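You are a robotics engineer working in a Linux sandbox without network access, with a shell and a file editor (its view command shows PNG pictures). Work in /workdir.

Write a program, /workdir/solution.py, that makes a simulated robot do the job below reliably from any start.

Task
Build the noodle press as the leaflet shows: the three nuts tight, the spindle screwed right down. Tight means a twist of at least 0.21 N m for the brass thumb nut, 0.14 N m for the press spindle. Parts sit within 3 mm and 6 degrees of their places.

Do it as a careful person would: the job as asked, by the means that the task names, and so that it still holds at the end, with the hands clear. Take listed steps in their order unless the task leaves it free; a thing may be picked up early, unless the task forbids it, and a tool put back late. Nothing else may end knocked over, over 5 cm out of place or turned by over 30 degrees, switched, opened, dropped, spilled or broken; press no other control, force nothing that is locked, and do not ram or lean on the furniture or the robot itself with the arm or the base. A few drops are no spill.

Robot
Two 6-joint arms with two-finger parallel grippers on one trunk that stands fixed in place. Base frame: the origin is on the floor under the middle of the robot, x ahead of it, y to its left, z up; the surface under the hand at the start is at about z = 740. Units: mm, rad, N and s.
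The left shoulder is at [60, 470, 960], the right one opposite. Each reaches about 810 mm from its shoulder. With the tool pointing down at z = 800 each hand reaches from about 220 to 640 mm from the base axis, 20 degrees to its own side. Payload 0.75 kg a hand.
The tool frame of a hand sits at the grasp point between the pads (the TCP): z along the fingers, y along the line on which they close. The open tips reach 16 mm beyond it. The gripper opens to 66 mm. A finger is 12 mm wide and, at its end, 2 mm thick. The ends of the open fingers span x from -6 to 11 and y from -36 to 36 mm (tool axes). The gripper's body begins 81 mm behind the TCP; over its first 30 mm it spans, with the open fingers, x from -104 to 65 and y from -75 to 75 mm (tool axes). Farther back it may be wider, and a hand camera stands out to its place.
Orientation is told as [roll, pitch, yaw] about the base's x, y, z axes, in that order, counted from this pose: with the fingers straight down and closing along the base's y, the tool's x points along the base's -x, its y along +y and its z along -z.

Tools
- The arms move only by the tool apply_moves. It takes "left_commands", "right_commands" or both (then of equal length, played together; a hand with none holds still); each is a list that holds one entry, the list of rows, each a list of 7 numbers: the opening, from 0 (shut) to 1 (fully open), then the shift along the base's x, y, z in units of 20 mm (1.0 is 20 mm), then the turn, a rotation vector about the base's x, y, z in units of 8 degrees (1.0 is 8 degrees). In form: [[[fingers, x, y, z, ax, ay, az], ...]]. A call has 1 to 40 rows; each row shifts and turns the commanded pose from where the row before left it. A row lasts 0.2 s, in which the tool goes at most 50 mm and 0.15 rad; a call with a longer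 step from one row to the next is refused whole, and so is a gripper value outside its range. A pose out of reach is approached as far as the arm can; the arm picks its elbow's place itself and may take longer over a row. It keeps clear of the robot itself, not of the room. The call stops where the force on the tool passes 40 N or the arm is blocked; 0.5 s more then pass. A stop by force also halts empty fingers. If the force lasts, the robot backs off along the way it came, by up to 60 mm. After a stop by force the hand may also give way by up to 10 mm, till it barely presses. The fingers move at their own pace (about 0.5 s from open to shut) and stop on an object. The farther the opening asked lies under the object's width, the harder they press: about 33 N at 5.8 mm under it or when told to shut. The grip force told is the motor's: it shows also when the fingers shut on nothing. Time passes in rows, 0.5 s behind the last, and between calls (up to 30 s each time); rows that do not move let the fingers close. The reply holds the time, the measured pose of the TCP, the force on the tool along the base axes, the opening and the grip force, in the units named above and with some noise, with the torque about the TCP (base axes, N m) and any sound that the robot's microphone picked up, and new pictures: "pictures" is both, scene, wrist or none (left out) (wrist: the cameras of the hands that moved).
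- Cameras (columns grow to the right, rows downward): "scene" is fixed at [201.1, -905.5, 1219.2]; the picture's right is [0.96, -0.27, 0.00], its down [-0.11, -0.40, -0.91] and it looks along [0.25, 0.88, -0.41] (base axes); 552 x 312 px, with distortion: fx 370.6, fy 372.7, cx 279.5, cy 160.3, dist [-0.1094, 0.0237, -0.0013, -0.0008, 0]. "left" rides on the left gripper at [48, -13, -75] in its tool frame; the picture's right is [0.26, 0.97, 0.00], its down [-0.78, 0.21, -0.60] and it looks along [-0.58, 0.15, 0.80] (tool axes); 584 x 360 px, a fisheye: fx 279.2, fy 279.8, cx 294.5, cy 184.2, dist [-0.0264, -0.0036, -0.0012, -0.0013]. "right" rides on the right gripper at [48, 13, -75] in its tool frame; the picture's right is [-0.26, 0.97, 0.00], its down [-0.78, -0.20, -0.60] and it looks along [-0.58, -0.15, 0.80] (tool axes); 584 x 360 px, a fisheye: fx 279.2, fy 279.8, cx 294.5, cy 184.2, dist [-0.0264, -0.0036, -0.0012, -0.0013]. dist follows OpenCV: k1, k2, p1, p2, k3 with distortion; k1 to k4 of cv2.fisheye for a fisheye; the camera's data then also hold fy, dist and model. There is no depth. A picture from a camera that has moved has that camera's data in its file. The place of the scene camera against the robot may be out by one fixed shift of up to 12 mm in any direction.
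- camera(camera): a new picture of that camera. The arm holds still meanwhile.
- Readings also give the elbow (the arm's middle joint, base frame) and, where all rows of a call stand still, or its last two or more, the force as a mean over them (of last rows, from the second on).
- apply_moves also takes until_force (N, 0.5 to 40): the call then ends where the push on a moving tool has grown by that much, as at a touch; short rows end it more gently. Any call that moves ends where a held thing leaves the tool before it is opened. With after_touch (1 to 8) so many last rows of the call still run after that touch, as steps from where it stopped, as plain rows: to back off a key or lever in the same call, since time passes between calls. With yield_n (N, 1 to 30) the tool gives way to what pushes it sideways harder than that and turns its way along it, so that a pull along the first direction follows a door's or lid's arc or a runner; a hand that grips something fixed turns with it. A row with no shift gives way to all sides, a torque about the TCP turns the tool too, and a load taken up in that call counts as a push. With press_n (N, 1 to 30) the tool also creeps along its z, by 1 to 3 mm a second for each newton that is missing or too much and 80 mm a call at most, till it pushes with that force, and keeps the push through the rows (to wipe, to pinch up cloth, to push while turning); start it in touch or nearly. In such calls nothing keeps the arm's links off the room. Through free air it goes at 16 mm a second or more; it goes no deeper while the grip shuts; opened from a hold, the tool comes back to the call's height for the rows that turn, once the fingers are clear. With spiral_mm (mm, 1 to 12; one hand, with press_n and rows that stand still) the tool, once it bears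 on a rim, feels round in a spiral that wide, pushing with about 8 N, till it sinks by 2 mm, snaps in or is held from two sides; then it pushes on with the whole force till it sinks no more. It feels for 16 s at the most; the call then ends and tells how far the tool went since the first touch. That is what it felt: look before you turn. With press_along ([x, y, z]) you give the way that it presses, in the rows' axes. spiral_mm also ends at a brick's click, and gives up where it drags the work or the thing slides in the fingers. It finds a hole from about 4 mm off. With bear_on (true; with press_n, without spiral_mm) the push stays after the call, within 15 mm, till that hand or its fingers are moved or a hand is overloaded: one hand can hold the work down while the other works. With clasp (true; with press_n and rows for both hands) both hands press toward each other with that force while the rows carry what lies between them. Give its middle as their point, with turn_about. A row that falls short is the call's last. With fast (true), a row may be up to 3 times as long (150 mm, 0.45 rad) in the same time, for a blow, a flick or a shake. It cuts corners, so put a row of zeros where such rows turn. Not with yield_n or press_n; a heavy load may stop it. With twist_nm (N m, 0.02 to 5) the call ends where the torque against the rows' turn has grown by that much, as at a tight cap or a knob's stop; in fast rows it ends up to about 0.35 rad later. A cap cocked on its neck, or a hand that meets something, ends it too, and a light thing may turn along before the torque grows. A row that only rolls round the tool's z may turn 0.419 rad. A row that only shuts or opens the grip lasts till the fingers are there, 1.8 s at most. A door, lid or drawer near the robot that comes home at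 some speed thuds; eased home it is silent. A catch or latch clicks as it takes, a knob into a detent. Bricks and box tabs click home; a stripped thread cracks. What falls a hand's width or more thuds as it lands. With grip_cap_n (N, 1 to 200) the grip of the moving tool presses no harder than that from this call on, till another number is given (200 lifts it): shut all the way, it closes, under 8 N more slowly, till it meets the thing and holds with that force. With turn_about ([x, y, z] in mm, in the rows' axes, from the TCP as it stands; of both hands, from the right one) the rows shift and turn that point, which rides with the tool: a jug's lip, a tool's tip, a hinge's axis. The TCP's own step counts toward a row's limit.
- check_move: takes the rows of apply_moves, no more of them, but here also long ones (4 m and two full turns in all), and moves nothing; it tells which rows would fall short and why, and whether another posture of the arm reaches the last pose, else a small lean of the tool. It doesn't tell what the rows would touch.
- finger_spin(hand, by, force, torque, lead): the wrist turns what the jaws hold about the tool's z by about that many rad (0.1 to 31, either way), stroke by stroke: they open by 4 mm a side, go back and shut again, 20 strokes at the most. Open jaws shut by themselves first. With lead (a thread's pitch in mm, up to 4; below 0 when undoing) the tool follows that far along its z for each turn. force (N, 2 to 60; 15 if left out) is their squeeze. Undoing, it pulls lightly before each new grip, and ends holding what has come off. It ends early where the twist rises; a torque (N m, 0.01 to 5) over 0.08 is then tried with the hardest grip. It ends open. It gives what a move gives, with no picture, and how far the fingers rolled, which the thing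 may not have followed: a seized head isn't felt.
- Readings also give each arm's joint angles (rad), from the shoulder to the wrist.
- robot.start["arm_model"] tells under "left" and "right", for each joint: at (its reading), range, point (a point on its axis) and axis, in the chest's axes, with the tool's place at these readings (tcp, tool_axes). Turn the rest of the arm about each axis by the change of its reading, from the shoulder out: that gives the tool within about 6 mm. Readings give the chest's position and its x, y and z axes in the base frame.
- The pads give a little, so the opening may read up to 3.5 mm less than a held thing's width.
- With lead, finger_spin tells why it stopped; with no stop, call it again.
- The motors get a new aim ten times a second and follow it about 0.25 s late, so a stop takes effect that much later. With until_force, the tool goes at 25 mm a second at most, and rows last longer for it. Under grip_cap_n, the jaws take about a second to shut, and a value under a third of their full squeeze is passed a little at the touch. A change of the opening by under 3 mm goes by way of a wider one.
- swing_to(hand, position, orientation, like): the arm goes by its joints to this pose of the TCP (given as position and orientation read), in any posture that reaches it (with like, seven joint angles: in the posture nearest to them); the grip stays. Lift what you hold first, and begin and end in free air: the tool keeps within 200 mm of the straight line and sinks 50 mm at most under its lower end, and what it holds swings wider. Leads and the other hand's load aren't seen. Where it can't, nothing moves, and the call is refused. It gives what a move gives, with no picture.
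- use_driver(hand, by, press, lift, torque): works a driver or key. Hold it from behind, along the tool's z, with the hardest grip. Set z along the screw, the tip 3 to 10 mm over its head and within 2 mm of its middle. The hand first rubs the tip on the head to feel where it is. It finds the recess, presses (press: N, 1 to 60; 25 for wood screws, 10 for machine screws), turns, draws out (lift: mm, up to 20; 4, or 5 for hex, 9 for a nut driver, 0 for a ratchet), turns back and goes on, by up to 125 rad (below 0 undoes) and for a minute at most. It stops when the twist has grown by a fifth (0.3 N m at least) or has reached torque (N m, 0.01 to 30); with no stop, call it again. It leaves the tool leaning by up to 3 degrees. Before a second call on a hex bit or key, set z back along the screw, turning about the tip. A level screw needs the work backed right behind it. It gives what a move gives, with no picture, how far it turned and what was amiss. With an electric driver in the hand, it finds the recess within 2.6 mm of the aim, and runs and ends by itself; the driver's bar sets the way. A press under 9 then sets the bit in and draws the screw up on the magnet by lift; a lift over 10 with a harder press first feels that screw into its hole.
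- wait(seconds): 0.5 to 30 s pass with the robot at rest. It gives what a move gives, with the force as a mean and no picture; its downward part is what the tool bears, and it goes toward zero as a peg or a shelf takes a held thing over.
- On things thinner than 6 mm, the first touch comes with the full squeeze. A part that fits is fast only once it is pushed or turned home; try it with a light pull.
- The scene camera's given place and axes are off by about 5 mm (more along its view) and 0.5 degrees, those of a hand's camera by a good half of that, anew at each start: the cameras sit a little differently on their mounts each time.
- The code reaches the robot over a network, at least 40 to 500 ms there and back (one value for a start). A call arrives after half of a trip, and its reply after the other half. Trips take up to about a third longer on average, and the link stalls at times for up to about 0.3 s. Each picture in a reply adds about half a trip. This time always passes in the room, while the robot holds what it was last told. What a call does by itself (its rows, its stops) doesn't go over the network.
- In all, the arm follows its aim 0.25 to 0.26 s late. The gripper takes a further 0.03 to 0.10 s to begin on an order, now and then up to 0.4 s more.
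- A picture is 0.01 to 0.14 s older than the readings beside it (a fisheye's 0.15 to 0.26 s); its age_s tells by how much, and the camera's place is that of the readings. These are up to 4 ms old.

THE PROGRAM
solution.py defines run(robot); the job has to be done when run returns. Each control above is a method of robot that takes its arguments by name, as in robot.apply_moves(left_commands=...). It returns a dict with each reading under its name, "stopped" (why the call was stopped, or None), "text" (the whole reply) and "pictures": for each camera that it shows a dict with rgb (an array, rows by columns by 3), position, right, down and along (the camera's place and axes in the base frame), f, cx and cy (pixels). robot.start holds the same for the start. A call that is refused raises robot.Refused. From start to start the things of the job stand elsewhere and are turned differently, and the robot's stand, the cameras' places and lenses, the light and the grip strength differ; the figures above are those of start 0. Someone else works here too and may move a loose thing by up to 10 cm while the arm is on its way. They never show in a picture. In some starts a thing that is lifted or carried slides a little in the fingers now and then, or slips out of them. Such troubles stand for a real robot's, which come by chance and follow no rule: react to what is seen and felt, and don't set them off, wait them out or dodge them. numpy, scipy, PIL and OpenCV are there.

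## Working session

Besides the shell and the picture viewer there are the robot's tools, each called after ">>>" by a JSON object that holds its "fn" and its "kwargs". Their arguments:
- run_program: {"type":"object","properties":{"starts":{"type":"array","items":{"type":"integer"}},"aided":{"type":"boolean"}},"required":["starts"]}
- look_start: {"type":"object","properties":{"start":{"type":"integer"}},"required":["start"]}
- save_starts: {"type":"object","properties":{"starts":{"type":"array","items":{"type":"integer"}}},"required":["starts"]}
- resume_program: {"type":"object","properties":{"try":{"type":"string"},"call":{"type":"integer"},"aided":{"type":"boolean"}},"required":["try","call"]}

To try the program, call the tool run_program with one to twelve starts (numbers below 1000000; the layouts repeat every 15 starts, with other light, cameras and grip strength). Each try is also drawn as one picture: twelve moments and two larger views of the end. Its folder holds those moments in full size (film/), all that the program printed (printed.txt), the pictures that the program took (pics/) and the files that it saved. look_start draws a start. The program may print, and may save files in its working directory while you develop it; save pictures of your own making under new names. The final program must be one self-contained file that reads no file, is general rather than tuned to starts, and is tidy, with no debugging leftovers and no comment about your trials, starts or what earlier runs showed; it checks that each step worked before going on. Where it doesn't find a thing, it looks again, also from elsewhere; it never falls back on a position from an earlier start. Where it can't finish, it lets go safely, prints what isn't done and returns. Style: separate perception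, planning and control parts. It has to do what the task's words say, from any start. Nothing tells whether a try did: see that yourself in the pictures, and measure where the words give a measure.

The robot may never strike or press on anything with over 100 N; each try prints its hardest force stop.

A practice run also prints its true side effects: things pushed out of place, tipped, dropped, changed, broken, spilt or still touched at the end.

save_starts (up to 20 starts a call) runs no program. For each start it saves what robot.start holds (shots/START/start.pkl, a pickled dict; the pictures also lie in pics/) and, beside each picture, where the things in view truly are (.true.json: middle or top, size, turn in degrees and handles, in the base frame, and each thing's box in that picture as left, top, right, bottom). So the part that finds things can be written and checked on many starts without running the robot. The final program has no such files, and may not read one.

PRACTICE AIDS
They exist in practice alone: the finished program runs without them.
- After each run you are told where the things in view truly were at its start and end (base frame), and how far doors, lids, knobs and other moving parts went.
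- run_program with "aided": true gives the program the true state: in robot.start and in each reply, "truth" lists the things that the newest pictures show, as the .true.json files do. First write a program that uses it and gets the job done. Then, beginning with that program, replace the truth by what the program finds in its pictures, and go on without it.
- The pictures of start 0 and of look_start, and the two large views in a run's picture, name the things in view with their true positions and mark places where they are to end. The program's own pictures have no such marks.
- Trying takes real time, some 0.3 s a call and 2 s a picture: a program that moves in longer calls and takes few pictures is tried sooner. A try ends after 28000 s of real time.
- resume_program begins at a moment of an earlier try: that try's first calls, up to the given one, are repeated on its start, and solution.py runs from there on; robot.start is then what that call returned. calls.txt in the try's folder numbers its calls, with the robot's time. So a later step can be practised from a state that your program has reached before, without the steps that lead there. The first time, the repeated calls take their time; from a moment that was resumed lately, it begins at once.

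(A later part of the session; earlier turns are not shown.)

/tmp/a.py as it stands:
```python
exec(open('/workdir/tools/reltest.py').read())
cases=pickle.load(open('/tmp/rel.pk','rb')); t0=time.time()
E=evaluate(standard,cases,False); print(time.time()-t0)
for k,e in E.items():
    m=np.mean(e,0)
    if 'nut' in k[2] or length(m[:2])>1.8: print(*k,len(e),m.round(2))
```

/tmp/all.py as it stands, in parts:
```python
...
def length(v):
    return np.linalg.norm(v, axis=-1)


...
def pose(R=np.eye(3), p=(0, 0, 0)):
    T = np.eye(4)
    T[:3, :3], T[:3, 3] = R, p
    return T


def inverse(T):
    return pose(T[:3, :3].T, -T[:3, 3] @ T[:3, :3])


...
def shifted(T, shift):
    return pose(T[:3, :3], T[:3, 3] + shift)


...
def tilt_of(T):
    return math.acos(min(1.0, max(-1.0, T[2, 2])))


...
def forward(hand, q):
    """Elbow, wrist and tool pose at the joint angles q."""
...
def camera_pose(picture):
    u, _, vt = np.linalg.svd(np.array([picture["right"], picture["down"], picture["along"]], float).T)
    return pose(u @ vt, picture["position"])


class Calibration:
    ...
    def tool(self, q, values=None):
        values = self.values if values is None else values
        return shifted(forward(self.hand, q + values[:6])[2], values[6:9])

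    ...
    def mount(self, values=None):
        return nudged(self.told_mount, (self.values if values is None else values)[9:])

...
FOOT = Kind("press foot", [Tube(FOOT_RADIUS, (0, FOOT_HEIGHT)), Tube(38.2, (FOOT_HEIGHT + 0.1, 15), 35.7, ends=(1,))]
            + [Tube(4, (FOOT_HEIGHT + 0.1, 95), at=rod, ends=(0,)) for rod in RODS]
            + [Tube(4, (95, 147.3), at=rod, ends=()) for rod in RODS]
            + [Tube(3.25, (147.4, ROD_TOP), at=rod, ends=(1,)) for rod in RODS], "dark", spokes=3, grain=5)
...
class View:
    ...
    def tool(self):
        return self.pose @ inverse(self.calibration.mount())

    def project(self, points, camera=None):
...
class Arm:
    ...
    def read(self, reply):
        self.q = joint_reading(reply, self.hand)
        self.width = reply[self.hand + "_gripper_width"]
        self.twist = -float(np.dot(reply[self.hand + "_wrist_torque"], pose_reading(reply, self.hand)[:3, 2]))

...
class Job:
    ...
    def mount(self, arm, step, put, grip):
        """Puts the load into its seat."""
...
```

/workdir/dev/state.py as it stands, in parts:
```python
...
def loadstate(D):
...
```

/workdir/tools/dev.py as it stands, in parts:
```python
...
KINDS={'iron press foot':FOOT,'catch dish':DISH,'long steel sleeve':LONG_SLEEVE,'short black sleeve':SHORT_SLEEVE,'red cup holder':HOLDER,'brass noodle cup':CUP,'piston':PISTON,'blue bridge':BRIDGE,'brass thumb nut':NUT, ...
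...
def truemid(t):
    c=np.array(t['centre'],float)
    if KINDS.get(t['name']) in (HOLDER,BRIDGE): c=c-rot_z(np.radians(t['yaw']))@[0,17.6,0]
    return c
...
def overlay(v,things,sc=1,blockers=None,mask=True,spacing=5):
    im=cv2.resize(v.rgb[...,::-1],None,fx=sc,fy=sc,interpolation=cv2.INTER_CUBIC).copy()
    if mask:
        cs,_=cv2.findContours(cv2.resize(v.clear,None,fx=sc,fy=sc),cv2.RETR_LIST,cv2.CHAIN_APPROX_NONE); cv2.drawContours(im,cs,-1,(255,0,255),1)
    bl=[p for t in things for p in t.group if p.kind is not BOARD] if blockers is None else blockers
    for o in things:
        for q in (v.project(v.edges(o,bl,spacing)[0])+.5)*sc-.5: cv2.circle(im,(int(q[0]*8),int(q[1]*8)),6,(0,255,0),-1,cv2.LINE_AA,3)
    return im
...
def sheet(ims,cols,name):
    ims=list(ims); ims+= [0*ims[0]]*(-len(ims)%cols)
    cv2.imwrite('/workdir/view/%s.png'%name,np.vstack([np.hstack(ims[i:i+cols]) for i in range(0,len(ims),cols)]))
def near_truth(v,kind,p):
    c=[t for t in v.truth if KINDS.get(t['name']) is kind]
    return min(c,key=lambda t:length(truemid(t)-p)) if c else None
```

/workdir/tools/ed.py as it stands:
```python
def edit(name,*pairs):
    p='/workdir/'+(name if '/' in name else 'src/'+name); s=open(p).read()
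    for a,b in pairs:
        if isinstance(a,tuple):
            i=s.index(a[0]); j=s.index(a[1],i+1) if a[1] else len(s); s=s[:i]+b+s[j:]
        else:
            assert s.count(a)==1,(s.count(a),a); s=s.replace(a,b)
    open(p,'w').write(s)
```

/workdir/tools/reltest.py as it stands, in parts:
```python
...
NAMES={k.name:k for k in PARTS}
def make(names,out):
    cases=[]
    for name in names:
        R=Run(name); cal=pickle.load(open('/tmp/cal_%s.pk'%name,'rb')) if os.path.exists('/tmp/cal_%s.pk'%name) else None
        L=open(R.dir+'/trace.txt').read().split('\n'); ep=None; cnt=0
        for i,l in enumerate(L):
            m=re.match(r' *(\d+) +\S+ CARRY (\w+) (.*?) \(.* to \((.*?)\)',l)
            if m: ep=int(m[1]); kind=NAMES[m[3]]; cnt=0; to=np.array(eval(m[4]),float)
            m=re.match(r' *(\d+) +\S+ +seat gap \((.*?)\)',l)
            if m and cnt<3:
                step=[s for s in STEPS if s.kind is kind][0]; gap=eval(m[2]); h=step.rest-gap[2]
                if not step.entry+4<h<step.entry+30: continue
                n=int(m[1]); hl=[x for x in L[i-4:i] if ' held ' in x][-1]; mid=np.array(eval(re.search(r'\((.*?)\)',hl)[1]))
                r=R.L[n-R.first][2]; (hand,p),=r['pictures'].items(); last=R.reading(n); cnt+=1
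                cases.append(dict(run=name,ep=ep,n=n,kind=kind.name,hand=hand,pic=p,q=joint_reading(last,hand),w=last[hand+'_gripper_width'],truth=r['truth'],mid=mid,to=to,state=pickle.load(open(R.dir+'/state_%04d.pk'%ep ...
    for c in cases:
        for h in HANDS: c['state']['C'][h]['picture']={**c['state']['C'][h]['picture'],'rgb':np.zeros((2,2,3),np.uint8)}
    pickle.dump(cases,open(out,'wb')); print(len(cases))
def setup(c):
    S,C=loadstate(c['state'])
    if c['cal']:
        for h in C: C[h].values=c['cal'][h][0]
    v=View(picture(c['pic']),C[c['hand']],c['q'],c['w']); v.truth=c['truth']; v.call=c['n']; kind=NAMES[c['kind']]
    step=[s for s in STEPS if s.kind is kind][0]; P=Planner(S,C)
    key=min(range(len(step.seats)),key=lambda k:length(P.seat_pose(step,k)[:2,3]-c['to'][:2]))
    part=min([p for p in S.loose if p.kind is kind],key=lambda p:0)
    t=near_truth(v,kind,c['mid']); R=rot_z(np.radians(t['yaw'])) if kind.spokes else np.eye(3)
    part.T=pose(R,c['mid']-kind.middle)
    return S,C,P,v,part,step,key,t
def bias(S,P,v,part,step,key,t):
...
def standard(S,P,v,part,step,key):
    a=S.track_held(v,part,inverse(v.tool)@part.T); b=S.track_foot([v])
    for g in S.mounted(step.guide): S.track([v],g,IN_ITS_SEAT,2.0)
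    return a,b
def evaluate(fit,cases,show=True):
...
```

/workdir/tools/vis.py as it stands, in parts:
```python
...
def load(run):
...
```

```bash
cd /workdir; export OPENBLAS_NUM_THREADS=1; sed -i "s/    for c in cases:\n        S,C/XX/" tools/reltest.py; python - <<'E'
exec(open('/workdir/tools/ed.py').read())
edit('tools/reltest.py',("    for c in cases:\n        S,C,P","    for c in cases:\n        if not any(NAMES[c['kind']] is KINDS.get(t['name']) and length(truemid(t)-c['mid'])<20 for t in c['truth']): continue\n        S,C,P"))
E
python /tmp/a.py
```

```text
catch dish           n14 mean [ 1.02 -0.05] sd [0.7  0.54] rms 1.35 max 2.3
long steel sleeve    n37 mean [-0.52  0.23] sd [1.99 1.1 ] rms 2.35 max 6.9
red cup holder       n21 mean [-0.25 -0.03] sd [0.44 0.59] rms 0.78 max 1.7
brass cup            n8 mean [0.14 0.25] sd [0.41 0.58] rms 0.77 max 1.5
piston               n8 mean [-0.15  0.3 ] sd [1.09 0.75] rms 1.37 max 1.9
short black sleeve   n27 mean [-0.82  0.03] sd [0.91 0.85] rms 1.49 max 2.7
blue bridge          n17 mean [0.16 0.28] sd [0.7  0.67] rms 1.02 max 1.7
brass thumb nut      n21 mean [-0.71 -0.02] sd [0.54 0.93] rms 1.28 max 2.1
press spindle        n4 mean [-0.37  0.22] sd [0.84 0.21] rms 0.97 max 1.4
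75.55848979949951
60 120 catch dish 3 [ 2.28 -0.52  0.7   0.58  0.4  28.35]
60 209 catch dish 3 [ 1.74 -0.86  0.7   0.62  0.49 24.61]
60 594 long steel sleeve 3 [ 6.89 -0.68  0.52  0.46  0.3  42.48]
60 771 short black sleeve 2 [-2.67 -0.35  0.46  0.69  0.21  2.57]
60 836 brass thumb nut 2 [-0.94  0.64  0.55  0.71  0.15  0.62]
60 863 brass thumb nut 3 [-1.34  1.1   0.56  0.66  0.53  2.69]
60 936 brass thumb nut 3 [-1.2   1.16  0.66  0.68  0.46 11.88]
60 1008 brass thumb nut 1 [-1.02 -1.85  0.55  0.67  0.62 11.98]
60 1024 brass thumb nut 3 [ 0.02  0.97  0.68  0.66  0.15 24.89]
60 1103 brass thumb nut 3 [-0.83 -0.39  0.6   0.65  0.36 20.9 ]
61 160 long steel sleeve 1 [ 1.65  2.43  0.46  0.5   0.11 35.41]
62 103 long steel sleeve 1 [ 2.9   4.22  0.47  0.59  0.39 35.26]
62 247 short black sleeve 1 [-2.51  0.5   0.52  0.7   0.58 12.14]
63 123 long steel sleeve 1 [-2.3  -0.66  0.67  0.6   0.16 23.37]
63 230 short black sleeve 1 [-1.94 -1.31  0.48  0.73  0.38  0.45]
64 118 long steel sleeve 1 [-1.75  0.55  0.55  0.7   0.37 11.2 ]
65 455 short black sleeve 1 [-1.61  1.19  0.48  0.71  0.45  0.97]
67 154 long steel sleeve 3 [-2.48 -0.98  0.45  0.64  0.48 49.74]
68 41 catch dish 1 [ 1.79  0.41  0.7   0.56  0.23 27.54]
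68 60 long steel sleeve 2 [-3.42  0.75  0.41  0.63  0.27 12.01]
68 110 long steel sleeve 2 [-1.82  0.05  0.46  0.64  0.47 24.17]
68 522 brass thumb nut 3 [-0.75  0.53  0.46  0.69  0.2   1.65]
68 566 brass thumb nut 3 [-0.41 -0.32  0.68  0.69  0.38 24.92]
68 646 brass thumb nut 1 [-0.02  1.2   0.54  0.69  0.55 22.55]
68 688 brass thumb nut 2 [ 0.13  0.42  0.58  0.58  0.27 47.69]
69 93 long steel sleeve 1 [-4.94 -0.01  0.43  0.7   0.18 11.89]
69 115 long steel sleeve 1 [-4.74 -1.13  0.28  0.71  0.27 23.02]
69 150 long steel sleeve 1 [-2.69 -0.06  0.56  0.59  0.41 11.77]
70 876 brass thumb nut 3 [-0.61 -0.51  0.52  0.71  0.28  1.96]
70 946 brass thumb nut 1 [-1.13 -1.26  0.66  0.72  0.49 12.19]
70 968 brass thumb nut 3 [-0.97 -0.67  0.66  0.68  0.51 26.34]
73 153 catch dish 2 [ 1.89 -0.57  0.63  0.58  0.45 26.66]
73 371 piston 1 [0.1  1.88 0.59 0.71 0.28 0.08]
73 389 short black sleeve 1 [-1.25  1.95  0.45  0.71  0.5   0.14]
73 488 brass thumb nut 2 [-1.2   0.9   0.66  0.72  0.62 12.87]
73 521 brass thumb nut 2 [-1.19 -0.12  0.66  0.65  0.53 23.45]
73 552 brass thumb nut 1 [ 0.86 -1.77  0.55  0.62  0.39 33.77]
74 282 piston 1 [-1.77 -0.6   0.6   0.71  0.04 12.7 ]
74 302 short black sleeve 1 [-2.24 -0.12  0.42  0.69  0.47  0.16]
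74 627 brass thumb nut 3 [-0.73 -1.2   0.62  0.7   0.8  12.96]
74 707 brass thumb nut 3 [-0.85 -0.17  0.63  0.71  0.49 24.17]
74 785 brass thumb nut 2 [-0.85  0.    0.5   0.72  0.35 22.22]
74 830 brass thumb nut 2 [-0.57  0.93  0.5   0.59  0.77 11.87]
74 850 brass thumb nut 1 [-1.19  0.01  0.69  0.67  0.45 23.23]
```

```bash
cd /workdir; export OPENBLAS_NUM_THREADS=1; cat > /tmp/a.py <<'E'
exec(open('/workdir/tools/reltest.py').read())
cases=pickle.load(open('/tmp/rel.pk','rb')); ims=[]
for run,ep in (('60',863),('60',1008),('70',946),('74',627),('73',488),('73',552),('60',771),('68',60),('69',93),('62',247),('74',302),('67',154)):
    c=[c for c in cases if c['run'][-2:]==run and c['ep']==ep][0]
    S,C,P,v,part,step,key,t=setup(c); standard(S,P,v,part,step,key); print(run,ep,t['tilt'],np.degrees(tilt_of(part.T)).round(1),(part.middle-truemid(t)).round(1),(S.foot.middle-near_truth(v,FOOT,part.middle)['centre']).round(1))
    im=overlay(v,[part,S.foot],3,blockers=S.things,mask=False,spacing=4); cc=(v.project(part.T[:3,3])*3).astype(int); h=190
    im=cv2.copyMakeBorder(im,h,h,h,h,cv2.BORDER_CONSTANT); ims.append(im[cc[1]:cc[1]+2*h,cc[0]:cc[0]+2*h])
sheet(ims,4,'a')
E
python /tmp/a.py
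```

```text
60 863 0 0.5 [2.3 7.7 1.1] [3.6 6.3 1.1]
60 1008 0 0.9 [2.1 7.7 1.7] [3.7 6.3 1.2]
70 946 1 1.1 [1.5 2.1 1.1] [2.3 2.7 1.9]
74 627 1 0.2 [1.3 0.3 2. ] [ 1.2 -0.9  2.6]
73 488 1 0.4 [5.2 4.3 1.2] [5.9 3.6 0.8]
73 552 3 4.3 [3.9 4.1 1. ] [5.5 4.1 0.8]
60 771 0 1.2 [2.6 7.1 1.8] [3.9 7.  1. ]
68 60 0 3.7 [-8.2  3.3  4.6] [-4.1 -0.2 -0.2]
69 93 0 2.1 [-2.1  1.2  3.8] [ 0.9 -2.   0.8]
62 247 0 1.1 [0.6 0.2 1.7] [ 1.4 -0.8  0.7]
74 302 0 1.6 [ 1.6 -3.3  3.3] [ 2.1 -1.1  0.9]
67 154 1 0.5 [-5.1 -0.5  2.4] [-4.6 -1.5  0.2]
```

View /workdir/view/a.png

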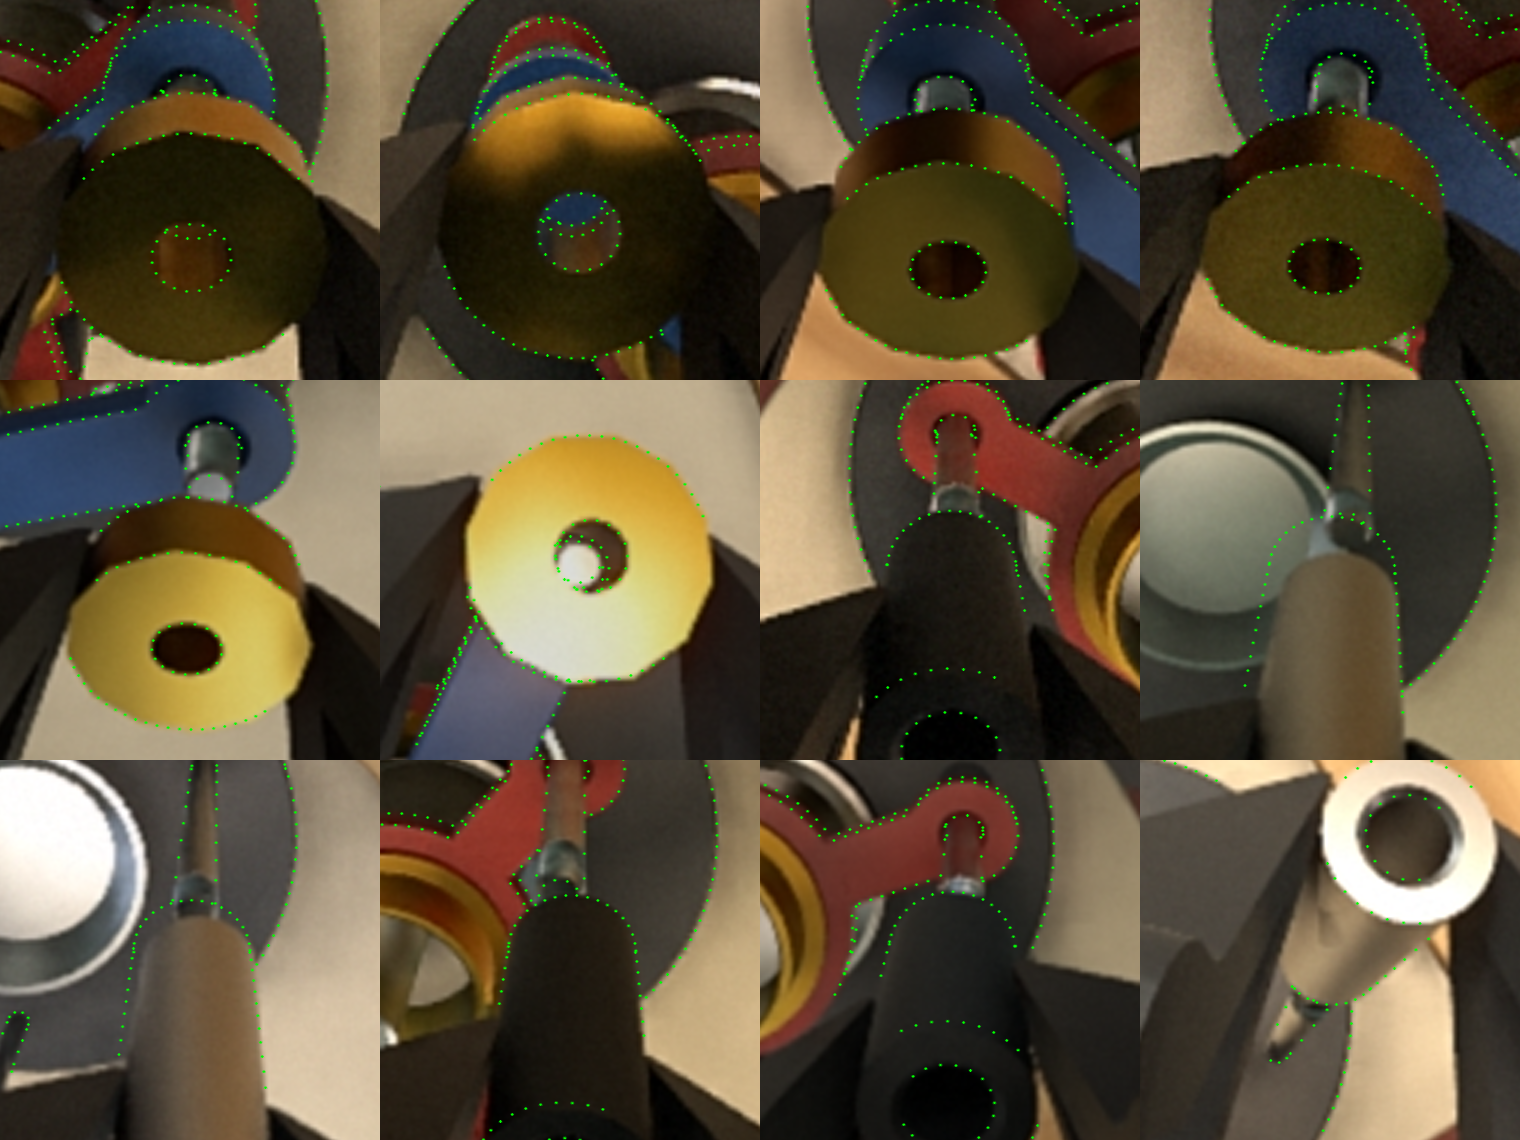

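```bash
cd /workdir; for a in "68 60-80" "69 93-108" "69 115-128" "62 103-116"; do set -- $a; python tools/tr.py 019_start$1 $2 | grep -v "foot\|state" | cut -c1-130; echo; done
```

```text
60 145s seated 0.70 dish (388.6,-57.2,764) t0.6 err(-2.4,-4.2,0) t0 gap (0.8,0.1,0)(-0.1,-0.8,0)
60 145s CARRY left long (409.7,238.4,780) t0.0 err(-2.3,0.4,0) t0 lean 12>12 w18 to (378,13,752) drop 15
63 156s track 0.54 long (408.9,237.8,780.9) t0.0 err(-3.1,-0.2,0.9) t0
66 161s close True w17.3 miss (-0.6,0.7,-0.7)(-0.1,-0.2,-0.1)
67 166s enter
68 166s held 0.52 long (377.9,11,937.4) t0.5 err(-6.1,-1,0.4) t0 slid (-1.8,0.4,-1.6)(-0.5,0.3,0.1)
68 166s seat gap (-3.6,4.7,-155.2)(-0.2,0.3,0) miss (-0.6,-0.5,0.5)(-0.1,0,0.3) w17.3
71 171s held 0.54 long (374.3,14.8,934) t0.5 err(-5.7,-0.2,1) t0 slid (0,0,-0.1)(0,0,0)
71 171s seat gap (0.4,0.7,-151.7)(-0.2,0.1,0) miss (0.6,-0.5,-1.3)(0,-0.1,0) w17.3
77 183s held 0.54 long (374.8,16.2,913.2) t0.1 err(-6.2,-0.8,1.2) t0 slid (0.1,-0.1,-0.1)(0.1,0,0)
77 183s seat gap (-0.1,-0.5,-130.9)(0.3,0.3,0) miss (1.1,1.4,5.2)(-0.3,-0.3,0.1) w17.3
77 183s entered

93 217s CARRY left long (431.5,261.8,780) t0.0 err(1.5,-1.2,0) t0 lean 12>12 w18 to (388,-13,754) drop 15
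96 228s track 0.62 long (431,260.2,780.4) t0.0 err(1,-2.8,0.4) t0
99 234s close True w17.3 miss (0.4,-0.1,-0.2)(-0.1,-0.1,0.2)
100 240s enter
101 240s held 0.56 long (386.9,-12.1,937.5) t0.2 err(-3.1,-1.1,1.5) t0 slid (-0.2,0,-0.6)(0.2,-0.1,0)
101 240s seat gap (-1.7,0.3,-154.8)(0.1,-0.2,0) miss (-0.7,0.1,0.7)(0.1,-0.1,0.2) w17.3
107 252s held 0.58 long (384.3,-11.6,907) t0.3 err(-2.7,-1.6,1) t0 slid (0,0.1,0)(-0.2,0,0)
107 252s seat gap (0.9,-0.6,-123.8)(0,0.1,0) miss (0.1,0.1,-0.9)(-0.2,-0.1,0.2) w17.3
107 252s entered

115 263s seated 0.50 long (384.9,-11.8,784.7) t0.2 err(-2.1,-1.8,1.7) t0 gap (-0.5,0.6,1.4)(-0.3,-0.5,0)
115 263s CARRY left long (304.2,131.6,780) t0.0 err(0.2,-1.4,0) t0 lean 24>24 w18 to (289,-87,753) drop 10
117 272s track 0.52 long (303.2,132.8,780) t0.0 err(-0.8,-0.2,0) t0
120 278s close True w17.0 miss (1,-0.7,0.9)(-0.2,-0.3,0.2)
121 285s enter
122 285s held 0.51 long (289,-87.8,932.6) t1.0 err(-3,-0.8,1.6) t1 slid (-1.4,1,0.4)(-0.7,-0.4,0.6)
122 285s seat gap (-1.6,1.1,-148.7)(-0.9,0.6,0) miss (0.2,0.1,-3.5)(0.6,0.3,0.2) w17.0
128 297s held 0.53 long (288,-85.8,912.3) t0.2 err(-3,-0.8,1.3) t0 slid (0.3,0,-0.3)(0,0.3,0)
128 297s seat gap (-0.2,0,-128.3)(0.1,0.4,0) miss (0.4,0.1,2.6)(-0.6,-0.4,0) w17.0
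128 297s entered

103 257s seated 0.42 long (333.3,-90.2,784) t0.3 err(1.3,1.8,1) t0 gap (0.2,0.6,0.5)(-0.1,-0.4,0)
103 257s CARRY left long (274.1,356.7,780) t0.0 err(0.1,0.7,0) t0 lean 36>36 w18 to (454,-77,753) drop 30
105 266s track 0.42 long (274.7,356.6,781.6) t0.0 err(0.7,0.6,1.6) t0
109 275s close True w16.9 miss (-0.1,0.1,-0.3)(0.1,-0.1,0.1)
110 284s enter
111 284s held 0.43 long (454.8,-77.3,933.4) t1.1 err(1.8,-0.3,2.4) t1 slid (2.2,-0.5,-1.1)(0.3,1.7,0.3)
111 284s seat gap (-0.1,-1.1,-150)(1.1,-0.5,0) miss (-0.3,0.9,-3.9)(0.3,0.5,0) w16.9
```

```bash
cd /workdir; export OPENBLAS_NUM_THREADS=1; python - <<'E'
exec(open('/workdir/tools/ed.py').read())
edit('tools/reltest.py',("    S,C=loadstate(c['state'])\n","""    S,C=loadstate(c['state']); K=C[c['hand']]; q=c['q']; old=K.tool(q)@K.mount()
    if c['run']<'020':
        T=camera_pose(c['pic'])@inverse(K.told_mount); old=shifted(old,(T-forward(c['hand'],q)[2])[:3,3])
"""),("    part.T=pose(R,c['mid']-kind.middle)\n","    part.T=v.pose@inverse(old)@pose(R,c['mid']-kind.middle)\n"))
E
cat > /tmp/a.py <<'E'
exec(open('/workdir/tools/reltest.py').read())
cases=pickle.load(open('/tmp/rel.pk','rb')); t0=time.time()
E=evaluate(standard,cases,False); print(time.time()-t0)
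for k,e in E.items():
    m=np.mean(e,0)
    if length(m[:2])>1.8: print(*k,len(e),m.round(2))
E
python /tmp/a.py
```

```text
catch dish           n14 mean [ 1.01 -0.05] sd [0.68 0.53] rms 1.33 max 2.3
long steel sleeve    n37 mean [-0.2   0.29] sd [1.58 1.14] rms 1.98 max 6.2
red cup holder       n21 mean [-0.23  0.02] sd [0.43 0.54] rms 0.73 max 1.7
brass cup            n8 mean [0.06 0.27] sd [0.54 0.61] rms 0.86 max 1.5
piston               n8 mean [-0.15  0.29] sd [1.09 0.74] rms 1.36 max 1.9
short black sleeve   n27 mean [-0.91  0.03] sd [0.84 0.85] rms 1.50 max 2.8
blue bridge          n17 mean [0.16 0.28] sd [0.7  0.67] rms 1.02 max 1.7
brass thumb nut      n21 mean [-0.67 -0.  ] sd [0.55 0.95] rms 1.29 max 2.2
press spindle        n4 mean [0.1  0.37] sd [0.28 0.49] rms 0.68 max 1.0
89.99628615379333
60 120 catch dish 3 [ 2.24 -0.5   0.7   0.58  0.4  28.35]
60 209 catch dish 3 [ 1.69 -0.84  0.69  0.62  0.49 24.61]
60 594 long steel sleeve 3 [ 6.21 -0.62  0.51  0.46  0.3  42.48]
60 771 short black sleeve 2 [-2.76 -0.35  0.46  0.69  0.21  2.57]
60 1008 brass thumb nut 1 [-1.   -1.94  0.55  0.67  0.62 11.98]
61 160 long steel sleeve 1 [ 1.82  3.37  0.44  0.49  0.11 35.41]
62 103 long steel sleeve 1 [ 2.11  4.16  0.46  0.6   0.33 35.26]
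62 247 short black sleeve 1 [-2.67  0.5   0.53  0.7   0.58 12.14]
63 123 long steel sleeve 1 [-2.29 -0.66  0.68  0.6   0.16 23.37]
63 230 short black sleeve 1 [-1.86 -1.31  0.5   0.73  0.38  0.45]
64 118 long steel sleeve 1 [-1.76  0.56  0.55  0.7   0.37 11.2 ]
65 455 short black sleeve 1 [-1.74  1.18  0.47  0.71  0.45  0.97]
67 154 long steel sleeve 3 [-2.49 -0.98  0.45  0.64  0.48 49.74]
68 85 long steel sleeve 1 [ 1.01 -1.51  0.44  0.55  0.42 24.48]
69 150 long steel sleeve 1 [-2.72 -0.08  0.56  0.59  0.41 11.77]
73 153 catch dish 2 [ 1.89 -0.57  0.63  0.58  0.45 26.66]
73 225 long steel sleeve 3 [ 2.49 -0.13  0.53  0.69  0.21 25.49]
73 371 piston 1 [0.1  1.88 0.59 0.71 0.28 0.08]
73 389 short black sleeve 1 [-1.34  1.96  0.44  0.71  0.5   0.14]
73 552 brass thumb nut 1 [ 0.86 -1.76  0.55  0.62  0.39 33.77]
74 139 long steel sleeve 2 [-2.01  0.91  0.56  0.31  0.14 34.48]
74 282 piston 1 [-1.76 -0.6   0.6   0.71  0.04 12.7 ]
74 302 short black sleeve 1 [-2.3  -0.11  0.42  0.69  0.47  0.16]
```

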